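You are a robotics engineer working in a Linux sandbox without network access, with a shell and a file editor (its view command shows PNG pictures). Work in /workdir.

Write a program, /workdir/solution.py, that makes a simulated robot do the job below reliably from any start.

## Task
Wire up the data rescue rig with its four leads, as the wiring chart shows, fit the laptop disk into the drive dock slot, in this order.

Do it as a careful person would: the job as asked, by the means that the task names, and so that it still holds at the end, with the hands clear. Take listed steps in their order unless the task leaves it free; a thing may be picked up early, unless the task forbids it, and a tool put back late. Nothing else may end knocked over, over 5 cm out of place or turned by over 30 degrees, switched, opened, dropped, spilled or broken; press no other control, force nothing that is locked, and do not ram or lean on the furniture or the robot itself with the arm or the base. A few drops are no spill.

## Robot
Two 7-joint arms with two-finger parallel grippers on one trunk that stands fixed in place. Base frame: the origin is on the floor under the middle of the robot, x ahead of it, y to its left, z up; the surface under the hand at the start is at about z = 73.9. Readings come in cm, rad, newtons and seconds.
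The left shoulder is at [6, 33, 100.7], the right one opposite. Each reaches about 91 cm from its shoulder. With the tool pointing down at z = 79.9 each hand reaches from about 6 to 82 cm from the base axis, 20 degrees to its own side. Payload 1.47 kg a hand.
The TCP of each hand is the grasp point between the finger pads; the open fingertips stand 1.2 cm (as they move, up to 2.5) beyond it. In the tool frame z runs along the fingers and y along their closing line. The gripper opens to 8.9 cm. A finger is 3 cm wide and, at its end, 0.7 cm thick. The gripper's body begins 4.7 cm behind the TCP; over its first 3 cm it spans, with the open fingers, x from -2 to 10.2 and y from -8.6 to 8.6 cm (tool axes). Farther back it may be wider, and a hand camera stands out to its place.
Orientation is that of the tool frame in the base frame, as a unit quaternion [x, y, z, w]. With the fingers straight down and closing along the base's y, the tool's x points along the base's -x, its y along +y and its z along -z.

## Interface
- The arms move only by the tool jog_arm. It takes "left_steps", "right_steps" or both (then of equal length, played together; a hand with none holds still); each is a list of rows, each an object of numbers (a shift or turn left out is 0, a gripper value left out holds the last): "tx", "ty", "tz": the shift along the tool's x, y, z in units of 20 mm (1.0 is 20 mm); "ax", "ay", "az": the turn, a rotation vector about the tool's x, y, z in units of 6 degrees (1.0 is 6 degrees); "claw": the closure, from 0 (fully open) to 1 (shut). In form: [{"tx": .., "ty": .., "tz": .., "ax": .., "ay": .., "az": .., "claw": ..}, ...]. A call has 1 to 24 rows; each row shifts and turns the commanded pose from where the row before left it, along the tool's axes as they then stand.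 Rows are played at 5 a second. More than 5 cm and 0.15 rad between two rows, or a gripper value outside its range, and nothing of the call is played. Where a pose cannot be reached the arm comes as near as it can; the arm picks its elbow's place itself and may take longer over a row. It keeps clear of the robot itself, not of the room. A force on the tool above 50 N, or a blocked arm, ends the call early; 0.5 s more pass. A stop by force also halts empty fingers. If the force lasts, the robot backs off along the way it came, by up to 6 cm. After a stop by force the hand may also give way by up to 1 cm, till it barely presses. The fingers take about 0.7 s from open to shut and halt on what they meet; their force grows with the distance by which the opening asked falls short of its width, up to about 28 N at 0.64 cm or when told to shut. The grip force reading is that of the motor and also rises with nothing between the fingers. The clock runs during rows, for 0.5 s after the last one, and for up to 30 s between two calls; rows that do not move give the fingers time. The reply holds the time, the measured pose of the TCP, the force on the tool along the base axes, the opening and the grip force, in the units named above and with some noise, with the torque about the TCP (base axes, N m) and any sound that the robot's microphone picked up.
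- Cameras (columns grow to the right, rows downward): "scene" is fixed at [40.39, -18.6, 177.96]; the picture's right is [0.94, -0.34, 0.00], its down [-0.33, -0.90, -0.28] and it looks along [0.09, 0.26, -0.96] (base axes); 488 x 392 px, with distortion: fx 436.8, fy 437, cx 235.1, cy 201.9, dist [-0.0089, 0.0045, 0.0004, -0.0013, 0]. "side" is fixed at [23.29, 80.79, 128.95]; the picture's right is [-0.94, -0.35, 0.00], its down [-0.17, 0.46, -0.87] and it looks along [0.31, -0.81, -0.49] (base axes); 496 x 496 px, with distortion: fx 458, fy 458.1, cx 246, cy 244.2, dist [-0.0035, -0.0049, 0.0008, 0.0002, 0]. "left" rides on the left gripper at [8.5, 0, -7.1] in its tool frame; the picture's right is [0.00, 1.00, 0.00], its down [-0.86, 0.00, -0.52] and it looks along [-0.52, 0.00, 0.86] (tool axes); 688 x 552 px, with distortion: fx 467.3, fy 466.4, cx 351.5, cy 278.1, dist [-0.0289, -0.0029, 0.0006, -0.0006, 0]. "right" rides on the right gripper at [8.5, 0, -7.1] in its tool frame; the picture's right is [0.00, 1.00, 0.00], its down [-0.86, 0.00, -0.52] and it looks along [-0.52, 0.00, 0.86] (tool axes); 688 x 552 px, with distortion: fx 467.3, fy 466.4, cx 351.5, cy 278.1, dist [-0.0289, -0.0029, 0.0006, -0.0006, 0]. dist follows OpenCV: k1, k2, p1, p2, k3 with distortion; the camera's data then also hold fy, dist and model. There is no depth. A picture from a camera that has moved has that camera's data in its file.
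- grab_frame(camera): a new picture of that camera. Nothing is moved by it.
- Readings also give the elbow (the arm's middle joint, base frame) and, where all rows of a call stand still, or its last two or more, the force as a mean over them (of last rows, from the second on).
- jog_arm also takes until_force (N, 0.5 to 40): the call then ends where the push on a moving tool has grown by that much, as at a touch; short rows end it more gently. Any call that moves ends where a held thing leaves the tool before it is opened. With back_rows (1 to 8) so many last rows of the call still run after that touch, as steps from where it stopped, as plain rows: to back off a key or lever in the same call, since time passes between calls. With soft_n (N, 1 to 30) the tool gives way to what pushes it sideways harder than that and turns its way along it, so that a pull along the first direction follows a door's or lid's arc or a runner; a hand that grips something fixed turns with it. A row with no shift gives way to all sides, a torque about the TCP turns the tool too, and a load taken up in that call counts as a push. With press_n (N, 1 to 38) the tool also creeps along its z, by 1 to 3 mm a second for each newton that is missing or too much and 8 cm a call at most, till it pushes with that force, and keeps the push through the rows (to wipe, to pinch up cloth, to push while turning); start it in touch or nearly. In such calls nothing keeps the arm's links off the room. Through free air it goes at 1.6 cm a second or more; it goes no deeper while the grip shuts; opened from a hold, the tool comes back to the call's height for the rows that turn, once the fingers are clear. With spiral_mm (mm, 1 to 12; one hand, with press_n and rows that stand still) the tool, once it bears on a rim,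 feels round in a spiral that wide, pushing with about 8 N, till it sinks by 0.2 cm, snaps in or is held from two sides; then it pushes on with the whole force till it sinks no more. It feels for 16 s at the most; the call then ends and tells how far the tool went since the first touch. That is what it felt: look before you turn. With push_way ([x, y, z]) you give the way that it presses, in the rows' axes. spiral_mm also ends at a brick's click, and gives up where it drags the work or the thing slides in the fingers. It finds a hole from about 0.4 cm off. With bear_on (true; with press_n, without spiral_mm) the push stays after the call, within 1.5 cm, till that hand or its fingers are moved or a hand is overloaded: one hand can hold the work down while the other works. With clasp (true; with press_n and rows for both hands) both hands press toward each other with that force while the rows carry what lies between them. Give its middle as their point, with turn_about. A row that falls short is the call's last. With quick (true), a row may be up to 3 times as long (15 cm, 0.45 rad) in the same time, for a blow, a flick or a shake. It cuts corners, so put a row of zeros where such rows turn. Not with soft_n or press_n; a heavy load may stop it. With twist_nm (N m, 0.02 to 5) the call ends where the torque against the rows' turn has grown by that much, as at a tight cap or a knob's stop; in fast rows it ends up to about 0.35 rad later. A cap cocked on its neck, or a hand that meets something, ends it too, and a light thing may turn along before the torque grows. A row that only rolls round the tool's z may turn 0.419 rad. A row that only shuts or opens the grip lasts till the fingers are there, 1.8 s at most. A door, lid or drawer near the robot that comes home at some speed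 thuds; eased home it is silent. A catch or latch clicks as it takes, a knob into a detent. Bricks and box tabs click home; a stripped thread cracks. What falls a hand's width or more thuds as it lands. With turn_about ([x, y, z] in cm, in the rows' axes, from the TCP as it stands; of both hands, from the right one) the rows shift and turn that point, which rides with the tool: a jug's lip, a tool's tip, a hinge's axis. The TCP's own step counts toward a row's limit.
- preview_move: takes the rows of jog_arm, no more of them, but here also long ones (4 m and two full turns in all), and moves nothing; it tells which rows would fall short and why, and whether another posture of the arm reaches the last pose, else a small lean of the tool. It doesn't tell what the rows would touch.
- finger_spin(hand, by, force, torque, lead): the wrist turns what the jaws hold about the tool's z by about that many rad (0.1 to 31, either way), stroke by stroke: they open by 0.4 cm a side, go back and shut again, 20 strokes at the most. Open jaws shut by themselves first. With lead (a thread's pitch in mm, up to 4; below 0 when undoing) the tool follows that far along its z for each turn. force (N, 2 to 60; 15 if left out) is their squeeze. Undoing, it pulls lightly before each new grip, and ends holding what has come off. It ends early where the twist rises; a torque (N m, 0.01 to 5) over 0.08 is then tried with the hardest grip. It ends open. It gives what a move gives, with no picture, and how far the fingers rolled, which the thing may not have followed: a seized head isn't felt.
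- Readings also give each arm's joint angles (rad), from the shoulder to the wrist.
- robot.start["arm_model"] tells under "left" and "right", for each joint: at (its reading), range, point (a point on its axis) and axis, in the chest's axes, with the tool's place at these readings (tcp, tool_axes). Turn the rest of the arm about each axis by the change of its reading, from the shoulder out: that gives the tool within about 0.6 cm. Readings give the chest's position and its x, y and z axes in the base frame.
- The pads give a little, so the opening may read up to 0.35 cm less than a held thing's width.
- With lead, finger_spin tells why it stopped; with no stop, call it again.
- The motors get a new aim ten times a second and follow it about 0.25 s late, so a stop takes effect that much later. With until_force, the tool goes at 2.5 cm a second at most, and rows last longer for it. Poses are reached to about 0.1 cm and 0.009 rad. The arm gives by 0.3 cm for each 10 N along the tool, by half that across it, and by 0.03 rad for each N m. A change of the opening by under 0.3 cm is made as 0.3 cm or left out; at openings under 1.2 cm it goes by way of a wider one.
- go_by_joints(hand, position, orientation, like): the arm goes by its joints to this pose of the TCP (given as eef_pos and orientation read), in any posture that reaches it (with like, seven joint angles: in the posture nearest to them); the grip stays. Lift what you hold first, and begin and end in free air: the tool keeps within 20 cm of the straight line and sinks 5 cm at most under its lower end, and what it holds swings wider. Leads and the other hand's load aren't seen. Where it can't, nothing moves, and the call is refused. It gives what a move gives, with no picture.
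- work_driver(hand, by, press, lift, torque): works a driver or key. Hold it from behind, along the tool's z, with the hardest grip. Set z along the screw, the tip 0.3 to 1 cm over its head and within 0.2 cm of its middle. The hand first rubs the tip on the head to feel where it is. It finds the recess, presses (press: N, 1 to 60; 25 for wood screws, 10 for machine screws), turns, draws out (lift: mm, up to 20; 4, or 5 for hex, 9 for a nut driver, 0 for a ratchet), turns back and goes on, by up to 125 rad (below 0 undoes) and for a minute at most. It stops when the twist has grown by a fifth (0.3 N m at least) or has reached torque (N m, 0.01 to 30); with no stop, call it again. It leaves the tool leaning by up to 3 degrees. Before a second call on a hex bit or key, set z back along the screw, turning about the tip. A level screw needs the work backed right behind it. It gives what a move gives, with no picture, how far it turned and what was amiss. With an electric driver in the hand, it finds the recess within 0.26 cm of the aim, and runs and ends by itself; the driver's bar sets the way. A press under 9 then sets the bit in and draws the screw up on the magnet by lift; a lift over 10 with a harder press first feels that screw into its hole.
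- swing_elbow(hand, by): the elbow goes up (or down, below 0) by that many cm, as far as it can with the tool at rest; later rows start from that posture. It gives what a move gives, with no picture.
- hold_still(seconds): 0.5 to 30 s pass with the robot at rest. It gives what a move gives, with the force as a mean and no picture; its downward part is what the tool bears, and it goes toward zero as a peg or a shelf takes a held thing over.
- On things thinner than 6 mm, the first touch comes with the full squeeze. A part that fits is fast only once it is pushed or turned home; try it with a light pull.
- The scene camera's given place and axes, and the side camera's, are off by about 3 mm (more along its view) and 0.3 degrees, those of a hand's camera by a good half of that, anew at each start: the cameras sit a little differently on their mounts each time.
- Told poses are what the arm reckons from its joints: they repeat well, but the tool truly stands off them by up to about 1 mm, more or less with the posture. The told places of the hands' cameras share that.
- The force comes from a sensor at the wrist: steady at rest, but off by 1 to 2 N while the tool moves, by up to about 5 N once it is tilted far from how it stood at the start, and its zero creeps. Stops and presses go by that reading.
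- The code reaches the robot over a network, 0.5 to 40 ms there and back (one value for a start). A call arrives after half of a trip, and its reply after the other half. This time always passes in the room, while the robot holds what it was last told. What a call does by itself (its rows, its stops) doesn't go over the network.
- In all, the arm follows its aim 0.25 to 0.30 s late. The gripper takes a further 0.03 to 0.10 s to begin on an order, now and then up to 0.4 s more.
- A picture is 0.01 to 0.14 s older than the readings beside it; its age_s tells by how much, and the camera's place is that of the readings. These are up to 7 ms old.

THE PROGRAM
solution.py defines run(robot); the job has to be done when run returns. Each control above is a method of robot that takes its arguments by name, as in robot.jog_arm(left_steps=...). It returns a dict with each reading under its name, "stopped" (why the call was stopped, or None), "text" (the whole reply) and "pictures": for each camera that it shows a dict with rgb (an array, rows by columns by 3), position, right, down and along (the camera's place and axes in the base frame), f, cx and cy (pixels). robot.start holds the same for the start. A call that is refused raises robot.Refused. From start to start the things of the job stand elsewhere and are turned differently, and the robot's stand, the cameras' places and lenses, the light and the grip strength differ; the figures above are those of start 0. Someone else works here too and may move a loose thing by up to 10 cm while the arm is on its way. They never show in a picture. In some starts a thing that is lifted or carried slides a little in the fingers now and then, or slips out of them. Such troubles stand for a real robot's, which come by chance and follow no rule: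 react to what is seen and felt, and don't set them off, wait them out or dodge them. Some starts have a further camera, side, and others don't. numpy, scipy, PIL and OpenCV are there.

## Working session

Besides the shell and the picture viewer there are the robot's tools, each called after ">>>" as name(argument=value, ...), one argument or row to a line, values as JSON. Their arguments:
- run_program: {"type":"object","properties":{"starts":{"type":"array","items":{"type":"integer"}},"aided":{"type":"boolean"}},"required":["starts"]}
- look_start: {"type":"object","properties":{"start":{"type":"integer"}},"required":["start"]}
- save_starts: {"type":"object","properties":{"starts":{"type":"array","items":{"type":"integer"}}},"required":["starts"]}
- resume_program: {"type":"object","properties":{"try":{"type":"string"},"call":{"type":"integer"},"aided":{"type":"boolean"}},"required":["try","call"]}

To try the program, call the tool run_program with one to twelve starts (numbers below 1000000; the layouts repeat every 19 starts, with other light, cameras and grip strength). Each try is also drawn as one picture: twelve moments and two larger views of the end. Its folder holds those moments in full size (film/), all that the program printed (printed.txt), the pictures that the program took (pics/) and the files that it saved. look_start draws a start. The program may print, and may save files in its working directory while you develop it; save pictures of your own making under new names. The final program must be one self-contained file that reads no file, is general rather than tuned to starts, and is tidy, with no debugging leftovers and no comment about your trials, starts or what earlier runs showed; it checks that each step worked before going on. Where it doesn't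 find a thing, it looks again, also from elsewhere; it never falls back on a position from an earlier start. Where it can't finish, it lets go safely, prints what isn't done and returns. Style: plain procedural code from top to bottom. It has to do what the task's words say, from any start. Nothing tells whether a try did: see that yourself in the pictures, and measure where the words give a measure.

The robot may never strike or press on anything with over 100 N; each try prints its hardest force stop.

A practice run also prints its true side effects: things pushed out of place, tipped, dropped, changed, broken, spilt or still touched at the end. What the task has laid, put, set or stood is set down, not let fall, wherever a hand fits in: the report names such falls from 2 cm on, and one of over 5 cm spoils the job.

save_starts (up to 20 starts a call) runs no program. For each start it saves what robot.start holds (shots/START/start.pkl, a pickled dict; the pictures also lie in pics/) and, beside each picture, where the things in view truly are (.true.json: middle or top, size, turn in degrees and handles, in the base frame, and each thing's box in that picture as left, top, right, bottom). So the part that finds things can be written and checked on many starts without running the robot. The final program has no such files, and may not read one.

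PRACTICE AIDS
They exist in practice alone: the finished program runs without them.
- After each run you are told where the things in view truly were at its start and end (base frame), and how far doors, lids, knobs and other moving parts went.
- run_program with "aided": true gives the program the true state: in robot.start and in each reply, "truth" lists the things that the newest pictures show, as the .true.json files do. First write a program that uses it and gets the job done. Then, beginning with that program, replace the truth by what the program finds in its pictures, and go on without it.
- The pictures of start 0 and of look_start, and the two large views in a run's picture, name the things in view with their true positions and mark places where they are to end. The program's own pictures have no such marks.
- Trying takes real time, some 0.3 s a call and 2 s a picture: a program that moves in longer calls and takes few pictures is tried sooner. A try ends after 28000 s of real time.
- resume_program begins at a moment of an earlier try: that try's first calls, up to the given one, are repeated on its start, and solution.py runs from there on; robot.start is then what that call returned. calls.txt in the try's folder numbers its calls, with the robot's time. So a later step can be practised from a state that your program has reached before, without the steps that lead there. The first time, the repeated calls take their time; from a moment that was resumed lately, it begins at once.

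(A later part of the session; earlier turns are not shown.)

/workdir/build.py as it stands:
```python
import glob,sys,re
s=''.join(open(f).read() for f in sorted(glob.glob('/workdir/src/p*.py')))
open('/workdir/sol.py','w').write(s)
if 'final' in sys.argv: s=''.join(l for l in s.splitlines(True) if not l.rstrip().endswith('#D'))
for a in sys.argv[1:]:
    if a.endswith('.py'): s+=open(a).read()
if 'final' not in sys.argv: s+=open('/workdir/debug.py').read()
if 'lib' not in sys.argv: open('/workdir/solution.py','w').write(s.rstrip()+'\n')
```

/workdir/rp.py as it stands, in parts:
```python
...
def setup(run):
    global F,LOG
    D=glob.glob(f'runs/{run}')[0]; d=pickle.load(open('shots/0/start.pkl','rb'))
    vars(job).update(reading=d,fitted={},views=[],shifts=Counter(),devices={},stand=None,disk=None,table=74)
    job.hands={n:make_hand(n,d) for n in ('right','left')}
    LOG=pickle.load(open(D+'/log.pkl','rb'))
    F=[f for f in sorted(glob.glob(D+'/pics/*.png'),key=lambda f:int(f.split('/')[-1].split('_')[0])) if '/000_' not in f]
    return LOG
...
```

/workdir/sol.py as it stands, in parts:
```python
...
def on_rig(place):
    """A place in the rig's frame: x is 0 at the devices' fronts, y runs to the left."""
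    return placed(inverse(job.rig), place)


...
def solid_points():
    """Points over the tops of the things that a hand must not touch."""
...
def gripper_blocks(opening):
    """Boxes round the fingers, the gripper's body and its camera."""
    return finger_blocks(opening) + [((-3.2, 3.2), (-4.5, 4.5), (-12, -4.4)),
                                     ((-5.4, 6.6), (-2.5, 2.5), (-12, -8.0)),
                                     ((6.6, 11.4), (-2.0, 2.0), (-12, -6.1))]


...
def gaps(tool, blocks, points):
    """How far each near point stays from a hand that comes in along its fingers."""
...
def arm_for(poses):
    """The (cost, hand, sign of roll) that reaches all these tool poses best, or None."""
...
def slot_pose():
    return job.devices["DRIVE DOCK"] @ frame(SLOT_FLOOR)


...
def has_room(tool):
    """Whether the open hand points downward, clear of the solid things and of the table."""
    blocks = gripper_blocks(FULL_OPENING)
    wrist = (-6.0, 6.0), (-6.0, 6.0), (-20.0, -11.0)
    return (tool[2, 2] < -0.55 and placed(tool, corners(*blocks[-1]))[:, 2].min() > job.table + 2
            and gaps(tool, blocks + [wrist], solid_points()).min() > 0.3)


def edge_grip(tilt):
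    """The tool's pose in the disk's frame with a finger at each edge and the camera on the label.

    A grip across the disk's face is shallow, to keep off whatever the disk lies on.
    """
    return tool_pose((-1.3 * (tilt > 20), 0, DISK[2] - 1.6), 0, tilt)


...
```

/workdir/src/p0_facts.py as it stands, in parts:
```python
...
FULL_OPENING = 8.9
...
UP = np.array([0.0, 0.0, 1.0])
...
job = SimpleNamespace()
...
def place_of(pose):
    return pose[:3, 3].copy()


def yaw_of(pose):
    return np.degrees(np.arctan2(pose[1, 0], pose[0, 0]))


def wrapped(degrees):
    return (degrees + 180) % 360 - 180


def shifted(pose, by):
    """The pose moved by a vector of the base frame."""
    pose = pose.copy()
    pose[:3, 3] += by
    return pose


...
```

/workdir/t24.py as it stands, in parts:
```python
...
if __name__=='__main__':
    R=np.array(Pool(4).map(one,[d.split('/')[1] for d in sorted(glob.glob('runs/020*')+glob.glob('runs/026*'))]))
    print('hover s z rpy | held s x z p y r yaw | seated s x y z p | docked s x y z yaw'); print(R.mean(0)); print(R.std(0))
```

```bash
cd /workdir && cat src/p6_leads.py; cat debug.py rp.py sm.py drop.sh x_drop.tpl x_drops.py
```

```text
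# ----------------------------------------------------------------------------------------
# Wiring
# ----------------------------------------------------------------------------------------

def look_again(hand, plug):
    """The plug as the hand's camera now shows it; a stiff cable may hold its tail up."""
    view = look(hand)
    near = [one for one in plugs_in(view, plug.colour, [plug.pose])
            if distance(one.pose, plug.pose) < 2.5]
    if not near:
        raise Trouble("a %s plug is no longer where it was" % plug.colour)
    again = min(near, key=lambda one: distance(one.pose, plug.pose))
    again.mates = plug.mates
    pose, share = fit_outline(again.sight, *plug_shape(plug.colour, view, again.pose), again.pose,
                              [0.5, 0.5, 0.3, 0, 0.2, 0.2])
    print("  again", difference(plug.pose, again.pose)[[0, 1, 5]] * [1, 1, 57], round(float(again.sureness), 2), "free", (difference(again.pose, pose) * [1, 1, 1, 57, 57, 57])[[0, 2, 4]], round(share, 2))  #D
    if share > 0.8 and not -0.07 < pose[2, 0] < 0.18:
        lowest = min(placed(pose, corners(*block))[:, 2].min() for block in plug_blocks(plug.colour))
        ray = place_of(pose) - place_of(view.pose)
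        again.pose = shifted(pose, ray * (job.table - lowest) / ray[2])
    return again


def approach(grasp):
    """Bring a grasp's hand over its place, opened for it."""
    rise(grasp.hand)
    set_opening(grasp.hand, grasp.opening)
    fly(grasp.hand, grasp.tool @ frame((0, 0, -HOVER)), grasp.sign)


def hover_over(plug, home, spot):
    """Bring a hand over a plug. Gives the plug as seen from there, and the grasp for it or None."""
    grasp = plan_grasp(plug, home, spot)
    for _ in range(3):
        if not grasp:
            return plug, None
        approach(grasp)
        plug = look_again(grasp.hand, plug)
        former, grasp = grasp, plan_grasp(plug, home, spot)
        if (grasp and grasp.hand is former.hand and grasp.sign == former.sign
                and np.abs(difference(former.tool, grasp.tool) * [1, 1, 1, 8, 8, 8]).max() < 1):
            return plug, grasp
    if grasp:
        approach(grasp)
    return plug, grasp


def close_on(hand, tool):
    """Go down to a grasp until the fingertips touch the table, and shut the fingers."""
    if not jog(hand, tool @ frame((0, 0, -0.3)), step=0.2, until_force=4):
        jog(hand, tool @ frame((0, 0, 0.6)), step=0.1, until_force=3)
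    above = tool_of(hand)[2, 3] + 0.15 - tool[2, 3]
    if above > 0.7:
        raise Trouble("the %s fingers came down on something" % hand.name)
    jog(hand, shifted(tool, UP * above))
    set_opening(hand, 0)
    print("  gripped above %.2f" % above, end=" ")  #D
    if opening_of(hand) < EMPTY:
        raise Trouble("the %s fingers shut on nothing" % hand.name)


def pick_cable(colour, near):
    """Take hold of a lead's cable, to draw out a plug that is hidden or out of reach."""
    for view in lead_views(colour):
        grasp = plan_pull(view, colour, near)
        if grasp:
            break
    else:
        raise Trouble("no hand can get at the %s lead" % colour)
    approach(grasp)
    hand, again = grasp.hand, plan_pull(look(grasp.hand), colour, grasp.pose)
    if again and again.hand is hand and again.sign == grasp.sign:
        grasp = again
        travel(hand, grasp.tool @ frame((0, 0, -HOVER)))
    print("  cable", hand.name, on_rig(place_of(grasp.pose)), on_rig(place_of(grasp.spot)), round(yaw_of(grasp.pose)), bool(again))  #D
    close_on(hand, grasp.tool)
    print("width", opening_of(hand))  #D
    hand.load = SimpleNamespace(colour=colour, hold=inverse(grasp.tool) @ grasp.pose,
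                                width=opening_of(hand), spot=grasp.spot, square=False)
    return hand


def pick_plug(plug, socket, bound):
    """Take hold of a plug or, where that cannot be done, of its cable. Gives the hand."""
    if shut_in(plug.colour, plug_middle(plug.pose)) and (
            job.shifts[plug.colour] + job.failures[plug.colour] < 6):
        return pick_cable(plug.colour, plug.pose)
    spot = free_spot(plug, bound)
    plug, grasp = hover_over(plug, socket and socket_pose(socket), spot)
    if not grasp:
        return pick_cable(plug.colour, plug.pose)
    hand = grasp.hand
    job.misses[plug.colour, grasp.back] += 1
    print("  grasp", hand.name, grasp.sign, grasp.style, grasp.square, round(grasp.cost, 1))  #D
    set_opening(hand, grasp.opening)
    if jog(hand, grasp.tool @ frame((0, 0, -1.9)), step=0.5, until_force=5):
        raise Trouble("the hand met something above a %s plug" % plug.colour)
    if distance(look_again(hand, plug).pose, plug.pose) > 0.7:
        raise Trouble("a %s plug moved under the hand" % plug.colour)
    close_on(hand, grasp.tool)
    excess = opening_of(hand) - PLUGS[plug.colour].width
    print("excess %.2f" % excess, job.reading[hand.name + "_grasp_force"])  #D
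    hold = inverse(shifted(grasp.tool, place_of(tool_of(hand)) - place_of(grasp.tool))) @ plug.pose
    hold[1, 3] = (inverse(grasp.tool) @ plug.pose)[1, 3]
    hand.load = SimpleNamespace(colour=plug.colour, hold=hold, width=opening_of(hand), spot=spot,
                                square=grasp.square and abs(excess) < 0.13)
    hand.load.seen = held_plug(hand, look(hand))
    return hand


def held_plug(hand, view):
    """The pixel at which a view shows the middle of the held plug."""
    colour, guess = hand.load.colour, view.tool @ hand.load.hold
    sight = view, colour_layer(view, colour), np.ones_like(view.open)
    pose, _ = fit_outline(sight, *plug_shape(colour, view, guess), guess,
                          [0.5, 0.05, 0.5, 0, 0.2, 0.02], reaches=(24, 16, 10, 6, 4, 3))
    print("  held", (difference(guess, pose) * [1, 1, 1, 57, 57, 57])[[0, 2, 4]], round(_, 2), project(view, plug_middle(pose)))  #D
    return project(view, plug_middle(pose))


def check_grip(hand):
    if opening_of(hand) < hand.load.width - 0.2:
        raise Trouble("something slipped from the %s hand" % hand.name)


def check_hold(hand):
    """Make sure that the held plug has not slid in the fingers. Gives the view that shows it."""
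    check_grip(hand)
    view = look(hand)
    if np.linalg.norm(held_plug(hand, view) - hand.load.seen) > 10:
        raise Trouble("a %s plug slid in the fingers" % hand.load.colour)
    return view


def carry(hand, goal, lift):
    """Carry the held plug over a pose, at least so high above the table and clear of everything."""
    start, end, solids = hand.aim, goal @ inverse(hand.load.hold), solid_points()
    body = np.vstack([placed(hand.load.hold, corners(*block))
                      for block in plug_blocks(hand.load.colour)])
    blocks = hand_blocks(opening_of(hand)) + [np.transpose([body.min(0), body.max(0)])]
    for height in np.arange(min(lift, 13), 14):
        up, over = (shifted(pose, UP * (job.table + height - (pose @ hand.load.hold)[2, 3]))
                    for pose in (start, end))
        rooms = [gaps(pose, blocks, solids).min() for pose in [up] + poses_between(up, over, 0.8)]
        if min(rooms) > min(0.8, 0.9 * rooms[0], 0.9 * rooms[-1]):
            break
    if height > lift: print("  carry at", height)  #D
    for pose in poses_between(start, up, 2.8) + poses_between(up, over, 3.5):
        before = hand.aim
        travel(hand, pose, stray=0.4)
        check_grip(hand)
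        if np.linalg.norm(force_on(hand) - hand.at_rest) > 3: print("  pull", force_on(hand) - hand.at_rest)  #D
        if np.linalg.norm(force_on(hand) - hand.at_rest) > 6:
            jog(hand, before)
            hand.load.spot = None
            raise Trouble("the %s lead is caught" % hand.load.colour)


def put_down(hand):
    """Lower what the hand holds until it rests on something, and let go of it."""
    for height, step, force in ((0.9, 0.5, 9), (0.2, 0.15, 4)):
        drop = fingertip_height(hand.aim, opening_of(hand)) - height
        if drop > 0 and jog(hand, shifted(hand.aim, -UP * drop), step=step, until_force=force):
            if height > 0.5: print("  put down early", hand.aim[2, 3] - job.table, force_on(hand))  #D
            break
    let_go(hand)


def let_go(hand):
    """Open the fingers a little and draw the hand back along them."""
    set_opening(hand, min(max(opening_of(hand), 1.2) + 0.9, FULL_OPENING))
    hand.load = None
    jog(hand, hand.aim @ frame((0, 0, -4)), step=1.5)


def ease_off(hand):
    """Take the strain off a hand that presses on something."""
    jog(hand, shifted(hand.aim, place_of(tool_of(hand)) - place_of(hand.aim)), step=0.5)


def push_in(hand, home, way, limit):
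    """Push on towards the tool's home pose, giving way sideways, up to a limit of force.

    Yields how far short of home the tool is and how hard it pushes, and None for a plug's snap.
    """
    at_rest, step = force_on(hand), 0.4 * way
    for _ in range(30):
        stopped = jog(hand, shifted(hand.aim, step), step=0.2)
        load = force_on(hand) - at_rest
        push, lack = -load @ way, (place_of(home) - place_of(tool_of(hand))) @ way
        print("%.2f:%.0f" % (lack, push), end=" ")  #D
        if "snap" in job.reading["text"]:
            jog(hand, shifted(hand.aim, 0.15 * way))
            print("snap", load)  #D
            yield None
        yield lack, push
        if stopped or push > limit or lack < -0.3:
            print("end", load)  #D
            return
        step = (0.3 if push < limit - 9 else 0.15) * way + 0.04 * (load + push * way)


def start_plug(hand, home, way):
    """Push the held plug from just outside its socket; it ends "home", "started" or "blocked"."""
    tip = PLUGS[hand.load.colour].tip
    settle(hand, shifted(home, -way * (tip + 0.3)))
    touch, limit = None, min(1.05 * job.reading[hand.name + "_grasp_force"], 36)
    for state in push_in(hand, home, way, limit):
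        if state is None:
            return "home"
        lack, push = state
        touch = touch or (state if push > 2 else None)
        if touch and push > touch[1] + 9 and lack > max(touch[0] - 0.08, 0.6):
            return "blocked"
    return "started" if touch and lack < touch[0] - 0.15 else "blocked"


def press_home(hand, goal):
    """Press on the back of a started plug, with a finger each side of its cable."""
    plug, way = PLUGS[hand.load.colour], goal[:3, 0]
    set_opening(hand, plug.width + 0.9)
    hand.load = None
    home = tool_pose(placed(goal, (-BODY_LENGTH - 1.55, 0, finger_reach(0.8) - 1.1)),
                     yaw_of(hand.aim) + 180)
    jog(hand, shifted(hand.aim, -way * (plug.tip + 2.5)), step=1.0)
    settle(hand, shifted(home, -way * (plug.tip + 0.2)))
    set_opening(hand, 0.8)
    done = any(state is None or (state[0] < 0.1 and state[1] > 35)
               for state in push_in(hand, home, way, 41))
    jog(hand, shifted(home, -way * plug.tip), step=0.5)
    return done


def plug_in(hand, socket):
    """Carry the held plug to its socket and push it in; tell if it went fully home."""
    load, device = hand.load, job.devices[socket[0]]
    goal, tip = socket_pose(socket), PLUGS[load.colour].tip
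    carry(hand, goal @ frame((-tip - 5, 0, 0)), 5.4)
    travel(hand, goal @ frame((-tip - 1.3, 0, 0)) @ inverse(load.hold))
    view = check_hold(hand)
    for block in plug_blocks(load.colour):
        blank_out(view, view.open, placed(view.tool @ load.hold, corners(*block)), rim=1)
    seen, score = fit_print(view, socket_print(socket), device, [0.3, 0.3, 0, 0, 0, 0],
                            widths=(3.5, 2.0, 1.0))
    print("  socket", difference(device, seen)[:2], round(score, 2))  #D
    if score > 0.65:
        goal = seen @ inverse(device) @ goal
    way = goal[:3, 0]
    for aside, up in ((0, 0.04), (0, 0.2), (0, -0.13), (0.15, 0), (-0.15, 0), (0, 0.36), (0, -0.3)):
        home = goal @ frame((0, aside, up)) @ inverse(load.hold)
        outcome = start_plug(hand, home, way)
        if outcome != "blocked":
            break
        print("blocked", force_on(hand))  #D
        jog(hand, shifted(home, -way * (tip + 0.3)), step=0.5)
        check_hold(hand)
    else:
        raise Trouble("the %s plug did not go into %s" % (load.colour, " ".join(socket)))
    ease_off(hand)
    job.fitted[socket] = load.colour
    done = outcome == "home" or press_home(hand, goal)
    let_go(hand)
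    return done


def lay_aside(hand):
    """Put the held plug down on its free spot, or else right where the hand is."""
    load = hand.load
    load.width = opening_of(hand)
    job.shifts[load.colour] += 1
    ahead, _, height = on_rig(place_of(hand.aim @ load.hold))
    if height > 3 and ahead > -4:
        jog(hand, shifted(hand.aim, job.rig[:3, 0] * (-4 - ahead)), step=1.0)
    try:
        if opening_of(hand) >= EMPTY and load.spot is not None:
            carry(hand, load.spot, max(2.2, height))
    except Trouble as trouble:
        print("Note:", trouble)
    if opening_of(hand) >= EMPTY:
        put_down(hand)
    hand.load = None


def move_plug(todo):
    """Make the next move with a plug. Gives the socket in which it stopped short, if any."""
    try:
        plug, socket, bound = next_move(todo)
        print(round(job.reading["clock"]), "MOVE", plug.colour if plug else "none", socket)  #D
        hand = pick_plug(plug, socket, bound) if plug else pick_cable(todo[0][0], None)
        if not hand.load.square:
            lay_aside(hand)
        elif not plug_in(hand, socket):
            return socket
        job.misses.clear()
    except Trouble as trouble:
        print("Note:", trouble)
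        job.failures[todo[0][0]] += 1
        for hand in job.hands.values():
            if hand.load:
                lay_aside(hand)
    job.views = []
    return None


def empty_sockets():
    """The sockets of the chart whose rim can be seen, so that no plug is in them."""
    empty = []
    for name, device in job.devices.items():
        view = look_at_front(device)
        for socket in job.fitted if view else ():
            if socket[0] == name:
                score = fit_print(view, socket_print(socket), device, [0.3, 0.3, 0, 0, 0, 0],
                                  widths=(2.0, 1.0))[1]
                print(" %.2f" % score, end="")  #D
                empty += [socket] * int(score > 0.58)
    return empty


def wire_up():
    """Fit all the leads as the chart shows, and see that none has come out again."""
    for _ in range(40):
        if not any(map(open_sockets, CHART)):
            for socket in empty_sockets():
                job.failures[job.fitted.pop(socket)] += 1
        todo = sorted(((colour, socket) for colour in CHART for socket in open_sockets(colour)),
                      key=lambda entry: (job.failures[entry[0]] // 5, lane_of(entry[1])))
        if not todo:
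            return
        if job.failures[todo[0][0]] >= 10:
            break
        stuck = move_plug(todo)
        if stuck:
            raise Trouble("the %s plug stopped short in %s" % (job.fitted.pop(stuck), " ".join(stuck)))
    raise Trouble("too many attempts at the leads failed")




import pickle as _pickle, copy as _copy
_log, _look, _run = [], look, run
def look(hand):
    view = _look(hand)
    print("#%d" % len(_log), end="")
    _log.append(_copy.deepcopy(dict(hand=hand.name, mount=hand.mount, opening=opening_of(hand), load=hand.load and vars(hand.load),
        reading={k: v for k, v in job.reading.items() if k.startswith(("left_", "right_"))}, arms={n: dict(parked=h.parked, aim=h.aim) for n, h in job.hands.items()},
        job={k: v for k, v in vars(job).items() if k in ("table", "devices", "fitted", "stand", "disk", "rig")})))
    return view
class _Spy:
    def __init__(self, robot): self._robot = robot
    def __getattr__(self, name):
        thing = getattr(self._robot, name)
        if name in ("start", "Refused"): return thing
        def call(**k):
            r = thing(**k)
            if r.get("stopped") and "until_force" not in k: print("  STOP", name, r["stopped"])
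            for line in r["text"].splitlines():
                if line.startswith(("sound", "heard", "microphone")) and "snap" not in line: print("  SOUND", line)
            return r
        return call
def run(robot):
    np.set_printoptions(precision=2, suppress=True, linewidth=200, legacy="1.25")
    try:
        _run(_Spy(robot))
    finally:
        _pickle.dump(_log, open("log.pkl", "wb"))
        print("\n" * 1, "END", len(job.fitted), round(job.reading["clock"]), " " * 4000)
import sol,pickle,glob,re,dev,os,sys; from sol import *; from mont import mont
np.set_printoptions(precision=2,suppress=True,linewidth=170,legacy="1.25")
def setup(run):
    global F,LOG
    D=glob.glob(f'runs/{run}')[0]; d=pickle.load(open('shots/0/start.pkl','rb'))
    vars(job).update(reading=d,fitted={},views=[],shifts=Counter(),devices={},stand=None,disk=None,table=74)
    job.hands={n:make_hand(n,d) for n in ('right','left')}
    LOG=pickle.load(open(D+'/log.pkl','rb'))
    F=[f for f in sorted(glob.glob(D+'/pics/*.png'),key=lambda f:int(f.split('/')[-1].split('_')[0])) if '/000_' not in f]
    return LOG
def view(i):
    e=LOG[i]; h=job.hands[e['hand']]; job.reading[h.name+'_grip_width']=e['opening']; h.mount=e['mount']; vars(job).update(e['job'])
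    if 'reading' in e: job.reading.update(e['reading'])
    for n,a in e.get('arms',{}).items(): vars(job.hands[n]).update(a)
    h.load=e['load'] and SimpleNamespace(**e['load'])
    v=hand_view(h,dev.load(F[i])); v.hand=h; return v
def pic(v,layer=None,pose=None,colour=None,z=3,half=110,pts=None):
    a=(v.rgb.clip(0,1.2)/1.2)**.6 if layer is None else np.dstack([layer.clip(0,1)]*3)
    im=cv2.resize((a[:,:,::-1]*255).astype(np.uint8),None,fx=z,fy=z,interpolation=cv2.INTER_CUBIC)
    if colour:
        for p in project(v,placed(pose,outline(v,pose,*plug_shape(colour,v,pose))[0])): cv2.circle(im,(int((p[0]+.5)*z),int((p[1]+.5)*z)),1,(0,255,0),-1)
    if pts is not None:
        for p in project(v,pts): cv2.circle(im,(int((p[0]+.5)*z),int((p[1]+.5)*z)),1,(255,0,255),-1)
    if pose is not None:
        c=project(v,placed(pose,(-1.8,0,0)))*z; im=cv2.getRectSubPix(im,(int(1.3*half*z),2*half*z),tuple(map(float,c)))
    return im[::-1,::-1].copy()
if __name__=='__main__':
    setup(sys.argv[1]); I=eval(sys.argv[2])
    mont([pic(view(i),z=1) for i in I],'v/a.png',int(sys.argv[3]) if len(sys.argv)>3 else 3,float(sys.argv[4]) if len(sys.argv)>4 else .7,labels=[f"{i} call {F[i].split('/')[-1][:3]}" for i in I])
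import sys,glob,re
for D in sorted(glob.glob(f'/workdir/runs/{sys.argv[1]}*')):
    o=D.split('_')[-1]+': '
    for l in open(D+'/printed.txt'):
        l=re.sub(r'#\d+','',l).rstrip()
        if m:=re.match(r"(\d+) MOVE (\w+) (.*)",l): o+=f" {m[2][:3]}>{'-' if m[3]=='None' else m[3][2]}"
        elif m:=re.match(r"  grasp (\w)\w+ (\S+) \((\S+), (\S+), (\S+), \S+ (\d+).*\) (\w+)",l): o+=f"{m[1]}"+('' if m[7]=='True' and m[5]=='0' and int(m[6])<3 else f"[{m[3]},{m[4]},{m[5]},{m[6]}{'' if m[7]=='True' else ' aside'}]")
        elif 'snap' in l: o+='(%d)'%max(int(x) for x in re.findall(r':(-?\d+)',l))
        elif m:=re.match(r"  gripped above (\S+) excess (\S+)",l): o+='' if float(m[1])<.3 and abs(float(m[2]))<.1 else '{%s %s}'%(m[1],m[2])
        elif 'blocked' in l: o+='B'
        elif ' end ' in l: o+='E'
        elif re.search('Note|Not done|Stopped|STOP|SOUND|early|Error|END|jog short|stop |by jog|REFUSED|pull|give way|cable|anew|disk plan|disk down|disk width',l): o+=' <'+l.strip()[:90]+'>'
        elif m:=re.match(r'(( -?\d\.\d\d){3,})',l): o+=' chk %.2f'%max(map(float,m[1].split()))
    print(o+'\n')
#!/bin/bash
sed "s/ARGS/$3/" x_drop.tpl > x_drop.py; python resume.py $1 $2 pass x_drop.py

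def wire_up(): pass
_seat=seat_disk
def seat_disk(hand, slot):
    if job.shifts["dropped"]: return _seat(hand, slot)
    job.shifts["dropped"]=1
    load = hand.load
    h, dx, dy, pitch, yaw = ARGS
    jog(hand, shifted(hand.aim, UP * h), step=1.0)
    jog(hand, job.disk @ frame((dx, dy, h), yaw, pitch) @ inverse(load.hold), step=1.0)
    set_opening(hand, FULL_OPENING); job.robot.hold_still(seconds=1); jog(hand, shifted(hand.aim, UP * 5), step=1.0); set_opening(hand, 0)
    check_grip(hand)

_seat=seat_disk
def seat_disk(hand, slot):
    if job.shifts["dropped"]: return _seat(hand, slot)
    job.shifts["dropped"]=1
    load = hand.load
    r=np.random.default_rng(int(abs(job.disk[0,3])*1e5))
    s=r.choice([-1,1]); h, dx, pitch = r.uniform(3,9), s*r.uniform(.7,1.4), s*r.uniform(2,8)
    print("DROP",h,dx,pitch)
    jog(hand, shifted(hand.aim, UP * h), step=1.0)
    jog(hand, job.disk @ frame((dx, 0, h), 0, pitch) @ inverse(load.hold), step=1.0)
    set_opening(hand, FULL_OPENING); job.robot.hold_still(seconds=1); jog(hand, shifted(hand.aim, UP * 5), step=1.0); set_opening(hand, 0)
    check_grip(hand)
```

```bash
cd /workdir && python build.py && cat > t26.py <<'E'
from rp import *
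import rp,time
sol.look_at=lambda *a,**k: None
for D in sorted(glob.glob('runs/020*')+glob.glob('runs/026*')+glob.glob('runs/031*')+glob.glob('runs/013*')+glob.glob('runs/012*')):
    try: L=setup(D[5:])
    except Exception as e: print(D,e); continue
    # last entry before the disk is picked, with 8 fitted
    es=[e for e in L if len(e['job'].get('fitted',{}))==8 and not e['load'] and 'reading' in e]
    if not es: print(D,'none'); continue
    e=es[0]; vars(job).update(e['job']); job.reading.update(e['reading']); job.balks=Counter()
    for n,a in e.get('arms',{}).items(): vars(job.hands[n]).update(a)
    if job.stand is None: job.stand=job.disk
    g=edge_grip(20); ends=[job.disk@g,slot_pose()@g]
    wrist = (-6.0, 6.0), (-6.0, 6.0), (-20.0, -11.0)
    rooms=[gaps(t,gripper_blocks(FULL_OPENING)+[wrist],solid_points()).min() for t in ends]
    arm=arm_for(ends+[shifted(x,6*UP) for x in ends])
    s=int(D.split('start')[1])
    print(D,s%19,np.array(rooms),[has_room(t) for t in ends],arm and (round(arm[0],1),arm[1].name,arm[2]),on_rig(place_of(job.disk))[:2],round(wrapped(yaw_of(job.disk)-yaw_of(job.rig))))
E
python t26.py 2>&1 | sort -k2 -n
```

```text
runs/012_start56 none
runs/012_start57 0 [0.95 3.65] [True, True] (0.1, 'left', -1) [-18.54  18.22] 75
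runs/013_start49 none
runs/020_start76 0 [0.95 3.65] [True, True] (0.1, 'left', -1) [-18.59  18.39] 75
runs/026_start95 0 [0.95 3.65] [True, True] (0.1, 'left', -1) [-18.81  18.14] 75
runs/013_start58 1 [0.95 3.65] [True, True] (0.0, 'left', -1) [-4.39 26.06] 67
runs/020_start77 1 [0.95 3.65] [True, True] (0.0, 'left', -1) [-4.35 25.94] 67
runs/026_start96 1 [0.95 3.65] [True, True] (0.0, 'left', -1) [-4.3  25.81] 67
runs/013_start59 2 [0.95 3.65] [True, True] (0.7, 'left', -1) [-7.07 21.87] 116
runs/020_start78 2 [0.95 3.65] [True, True] (0.0, 'left', -1) [-7.01 22.03] 116
runs/031_start97 2 [0.95 3.65] [True, True] (0.0, 'left', -1) [-7.1  22.26] 115
runs/012_start41 3 [0.95 3.65] [True, True] (0.1, 'left', -1) [-6.4  27.04] 119
runs/013_start60 3 [0.95 3.65] [True, True] (0.1, 'left', -1) [-6.35 27.07] 119
runs/020_start79 3 [0.95 3.65] [True, True] (0.1, 'left', -1) [-6.4  26.98] 119
runs/031_start98 3 [0.95 3.65] [True, True] (0.1, 'left', -1) [-6.31 27.46] 119
runs/013_start61 4 [0.95 3.65] [True, True] (0.0, 'left', -1) [-17.73  24.54] 62
runs/020_start80 4 [0.95 3.65] [True, True] (0.0, 'left', -1) [-17.81  24.36] 62
runs/031_start99 4 [0.95 3.65] [True, True] (0.0, 'left', -1) [-17.65  24.53] 62
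runs/013_start62 5 [0.95 3.65] [True, True] (0.0, 'left', -1) [-22.17  19.18] 72
runs/020_start81 5 [0.95 3.65] [True, True] (0.0, 'left', -1) [-22.21  19.18] 72
runs/031_start100 5 [0.95 3.65] [True, True] (0.0, 'left', -1) [-22.09  19.23] 71
runs/013_start63 6 [0.95 3.65] [True, True] (0.3, 'left', -1) [-19.03  22.85] 102
runs/020_start82 6 [0.95 3.65] [True, True] (0.3, 'left', -1) [-19.05  22.98] 102
runs/031_start101 6 [0.95 3.65] [True, True] (0.3, 'left', -1) [-18.9   23.33] 101
runs/013_start64 7 [0.95 3.65] [True, True] (0.0, 'left', -1) [-16.28  22.49] 119
runs/020_start83 7 [0.95 3.65] [True, True] (0.0, 'left', -1) [-16.3   22.43] 119
runs/031_start102 7 [0.95 3.65] [True, True] (0.0, 'left', -1) [-16.12  22.81] 119
runs/013_start65 8 [0.95 3.65] [True, True] (0.0, 'left', -1) [-13.17  22.02] 109
runs/020_start84 8 [0.95 3.65] [True, True] (0.0, 'left', -1) [-13.4   22.08] 109
runs/026_start103 8 [0.95 3.65] [True, True] (0.1, 'left', -1) [-12.9   22.02] 108
runs/012_start47 9 [0.95 3.65] [True, True] (0.1, 'left', -1) [-22.39  17.28] 90
runs/020_start85 9 [0.95 3.65] [True, True] (0.1, 'left', -1) [-22.35  17.02] 90
runs/026_start104 9 [0.95 3.65] [True, True] (0.1, 'left', -1) [-22.44  17.21] 90
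runs/012_start48 10 [0.95 3.65] [True, True] (0.1, 'left', -1) [-13.84  25.04] 119
runs/020_start86 10 [0.95 3.65] [True, True] (0.1, 'left', -1) [-14.22  24.72] 120
runs/031_start105 10 [0.95 3.65] [True, True] (0.1, 'left', -1) [-14.14  25.19] 120
runs/012_start49 11 [0.95 3.65] [True, True] (0.1, 'left', -1) [-9.   22.03] 90
runs/020_start87 11 [0.95 3.65] [True, True] (0.1, 'left', -1) [-9.25 21.89] 90
runs/026_start106 11 [0.95 3.65] [True, True] (0.1, 'left', -1) [-8.94 22.17] 90
runs/012_start50 12 [0.95 3.65] [True, True] (0.0, 'left', -1) [-5.18 26.68] 101
runs/013_start69 12 [0.95 3.65] [True, True] (0.0, 'left', -1) [-5.22 26.62] 101
runs/026_start88 12 [0.95 3.65] [True, True] (0.0, 'left', -1) [-5.42 26.81] 101
runs/031_start107 12 [0.95 3.65] [True, True] (0.0, 'left', -1) [-4.74 27.27] 100
runs/012_start51 13 [0.95 3.65] [True, True] (1.1, 'left', -1) [-12.28  17.95] 81
runs/026_start89 13 [0.95 3.65] [True, True] (0.4, 'left', -1) [-12.3   18.06] 81
runs/031_start108 13 [0.95 3.65] [True, True] (0.4, 'left', -1) [-12.23  18.29] 81
runs/012_start52 14 [0.95 3.65] [True, True] (0.8, 'left', -1) [-18.11  21.14] 92
runs/026_start90 14 [0.95 3.65] [True, True] (0.8, 'left', -1) [-18.23  20.82] 92
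runs/031_start109 14 [0.95 3.65] [True, True] (0.1, 'left', -1) [-18.06  21.28] 92
runs/012_start53 15 [0.95 3.65] [True, True] (0.1, 'left', -1) [-11.67  19.5 ] 66
runs/013_start72 15 [0.95 3.65] [True, True] (0.1, 'left', -1) [-11.62  19.73] 66
runs/026_start91 15 [0.95 3.65] [True, True] (0.1, 'left', -1) [-11.47  19.71] 66
runs/031_start110 15 [0.95 3.65] [True, True] (0.1, 'left', -1) [-11.46  19.73] 66
runs/012_start54 16 [0.95 3.65] [True, True] (0.1, 'left', -1) [-9.02 24.23] 76
runs/026_start92 16 [0.95 3.65] [True, True] (0.1, 'left', -1) [-9.08 24.16] 76
runs/012_start55 17 [0.95 3.65] [True, True] (0.7, 'left', -1) [-12.44  23.13] 103
runs/026_start93 17 [0.95 3.65] [True, True] (0.0, 'left', -1) [-12.57  23.17] 103
runs/013_start56 18 [0.95 3.65] [True, True] (0.1, 'left', -1) [-16.31  19.59] 53
runs/026_start94 18 [0.95 3.65] [True, True] (0.1, 'left', -1) [-16.42  20.06] 54
runs/031_start113 18 [0.95 3.65] [True, True] (0.1, 'left', -1) [-16.43  20.07] 53
```

```bash
cd /workdir && cat resume.py && ./drop.sh 020_start84 65 "6,1.2,0,8,0" && tail -50 solution.py | head -30
```

```text
"""python resume.py RUN LOGINDEX 'python statements' : builds a solution.py that goes on from a logged state"""
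import sys,pickle,base64,glob,subprocess,numpy as np
run,i,code=sys.argv[1],int(sys.argv[2]),(sys.argv[3] if len(sys.argv)>3 else 'pass')
n=run.split('start')[1]
d=pickle.load(open(f'shots/{n}/start.pkl','rb')); L=pickle.load(open(f'runs/{run}/log.pkl','rb'))
d={k:v for k,v in d.items()}; d['pictures']={k:dict(v,rgb=np.full((8,8,3),128,np.uint8)) for k,v in d['pictures'].items()}
mounts={e['hand']:e['mount'] for e in L}
blob=base64.b64encode(pickle.dumps((d,L[i],mounts))).decode()
open('x_resume.py','w').write(f'''
import pickle as _p, base64 as _b
_d,_e,_m=_p.loads(_b.b64decode("{blob}"))
_make=make_hand
def make_hand(name,start):
    job.reading=_d; h=_make(name,_d); job.reading=start; h.aim=tool_of(h); h.mount=_m[name]; h.parked=_e["arms"][name]["parked"]; return h
def calibrate_camera(hand):
    job.robot.start["pictures"]=_d["pictures"]
_find_disk=find_disk
def find_disk(v):
    if not v: _find_disk(v)
def find_rig(v):
    vars(job).update(_e["job"])
    {code}
''')
subprocess.run(['python','build.py','x_resume.py']+sys.argv[4:])
def calibrate_camera(hand):
    job.robot.start["pictures"]=_d["pictures"]
_find_disk=find_disk
def find_disk(v):
    if not v: _find_disk(v)
def find_rig(v):
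    vars(job).update(_e["job"])
    pass

def wire_up(): pass
_seat=seat_disk
def seat_disk(hand, slot):
    if job.shifts["dropped"]: return _seat(hand, slot)
    job.shifts["dropped"]=1
    load = hand.load
    h, dx, dy, pitch, yaw = 6,1.2,0,8,0
    jog(hand, shifted(hand.aim, UP * h), step=1.0)
    jog(hand, job.disk @ frame((dx, dy, h), yaw, pitch) @ inverse(load.hold), step=1.0)
    set_opening(hand, FULL_OPENING); job.robot.hold_still(seconds=1); jog(hand, shifted(hand.aim, UP * 5), step=1.0); set_opening(hand, 0)
    check_grip(hand)


import pickle as _pickle, copy as _copy
_log, _look, _run = [], look, run
def look(hand):
    view = _look(hand)
    print("#%d" % len(_log), end="")
    _log.append(_copy.deepcopy(dict(hand=hand.name, mount=hand.mount, opening=opening_of(hand), load=hand.load and vars(hand.load),
        reading={k: v for k, v in job.reading.items() if k.startswith(("left_", "right_"))}, arms={n: dict(parked=h.parked, aim=h.aim) for n, h in job.hands.items()},
        job={k: v for k, v in vars(job).items() if k in ("table", "devices", "fitted", "stand", "disk", "rig")})))
```

>>> resume_program(
  try="020_start84",
  call=457,
)

```text
start 84: the program ran to its end; ended at 844 s after 184 calls; force stops 0; side effects: none; picture: runs/032_start84/film.png
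truly, at the start (base frame, cm): red power lead middle [45.8, 17.2, 74.3]; red power plug middle [56.6, 19.0, 74.6], turned -94.0 degrees; red power plug middle [56.3, 14.1, 74.6], turned -94.0 degrees; blue data lead middle [41.2, 4.3, 74.3]; blue data plug middle [49.3, 11.7, 74.5], turned -61.0 degrees; blue data plug middle [51.8, 7.3, 74.5], turned -61.0 degrees; yellow network lead middle [43.4, -18.5, 74.3]; yellow network plug middle [54.4, -17.4, 74.7], turned -98.0 degrees; yellow network plug middle [53.8, -22.4, 74.7], turned -98.0 degrees; black video lead middle [38.2, -30.5, 74.3]; black video plug middle [51.7, -26.1, 74.6], turned -93.0 degrees; black video plug middle [51.3, -36.1, 74.6], turned -93.0 degrees; laptop disk middle [49.1, 36.7, 79.7], turned 18.0 degrees; drive dock slot top [67.3, 14.1, 78.4], turned -91.0 degrees; drive stand middle [49.1, 36.7, 75.4], turned 18.0 degrees
truly, at the end (base frame, cm): red power lead middle [50.8, 22.7, 76.5]; red power plug middle [61.0, 28.2, 78.5], turned -91.0 degrees; red power plug middle [60.9, 17.0, 78.5], turned -90.0 degrees; blue data lead middle [50.5, 6.5, 76.6]; blue data plug middle [60.8, 11.4, 78.5], turned -90.0 degrees; blue data plug middle [60.7, 1.5, 78.5], turned -91.0 degrees; yellow network lead middle [50.4, -19.8, 76.4]; yellow network plug middle [60.7, -14.1, 78.5], turned -90.0 degrees; yellow network plug middle [60.6, -25.8, 78.5], turned -91.0 degrees; black video lead middle [50.1, -24.7, 76.5]; black video plug middle [60.5, -8.9, 78.5], turned -90.0 degrees; black video plug middle [60.2, -40.8, 78.5], turned -91.0 degrees; laptop disk middle [67.2, 14.2, 83.4], turned -91.0 degrees; drive dock slot top [67.3, 14.1, 78.4], turned -91.0 degrees; drive stand middle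 [49.0, 36.7, 75.4], turned 18.0 degrees; return label middle [48.4, 58.9, 81.6], turned -91.0 degrees
```

```bash
cd /workdir && python sm.py 032 | cut -c1-1200; python build.py && grep -c dropped solution.py; cp -r src src_033
```

```text
start84:  <disk plan left -1 [-0.   0.   8.4] [ 0.34  0.   -0.94] [5.32 0.02 4.4 ] 0> <disk width 6.98 [0.6 0.2 0.2] 7.0> <Note: something slipped from the left hand> <disk anew [-16.53  30.19   0.59] [-1.    0.01 -0.01] 0.92> <disk plan left -1 [-1.3  0.   8.4] [1.   0.   0.09] [-25.   -20.87   0.47] -1> <disk width 7.06 [-0.9 -0.2  2.8] 0.1>E <disk down [-0.03  0.01  0.07]> <disk anew [-20.09 -20.92   0.62] [-1.   -0.02 -0.01] 0.94> <disk plan right -1 [-1.3  0.   8.4] [ 0.82  0.   -0.57] [-20.   -22.87   0.  ] -91> <disk width 7.06 [ 0.  -0.5  3.1] 0.1>E <disk down [-0.06  0.22  0.14]> <disk anew [-9.03 -4.72  6.  ] [-0.    0.41  0.91] 0.23> <disk anew [-10.59 -15.14   5.39] [ 0.46 -0.26  0.85] 0.23> <disk anew [-19.78 -22.66   5.03] [0. 0. 1.] 0.92> <disk plan left 1 [-0.   0.   8.4] [ 0.34  0.   -0.94] [5.32 0.02 4.4 ] 0> <disk width 6.98 [0.7 0.2 0.5] 6.26>E <disk down [-0.09  0.02  0.06]> <END 8 844>

0
```

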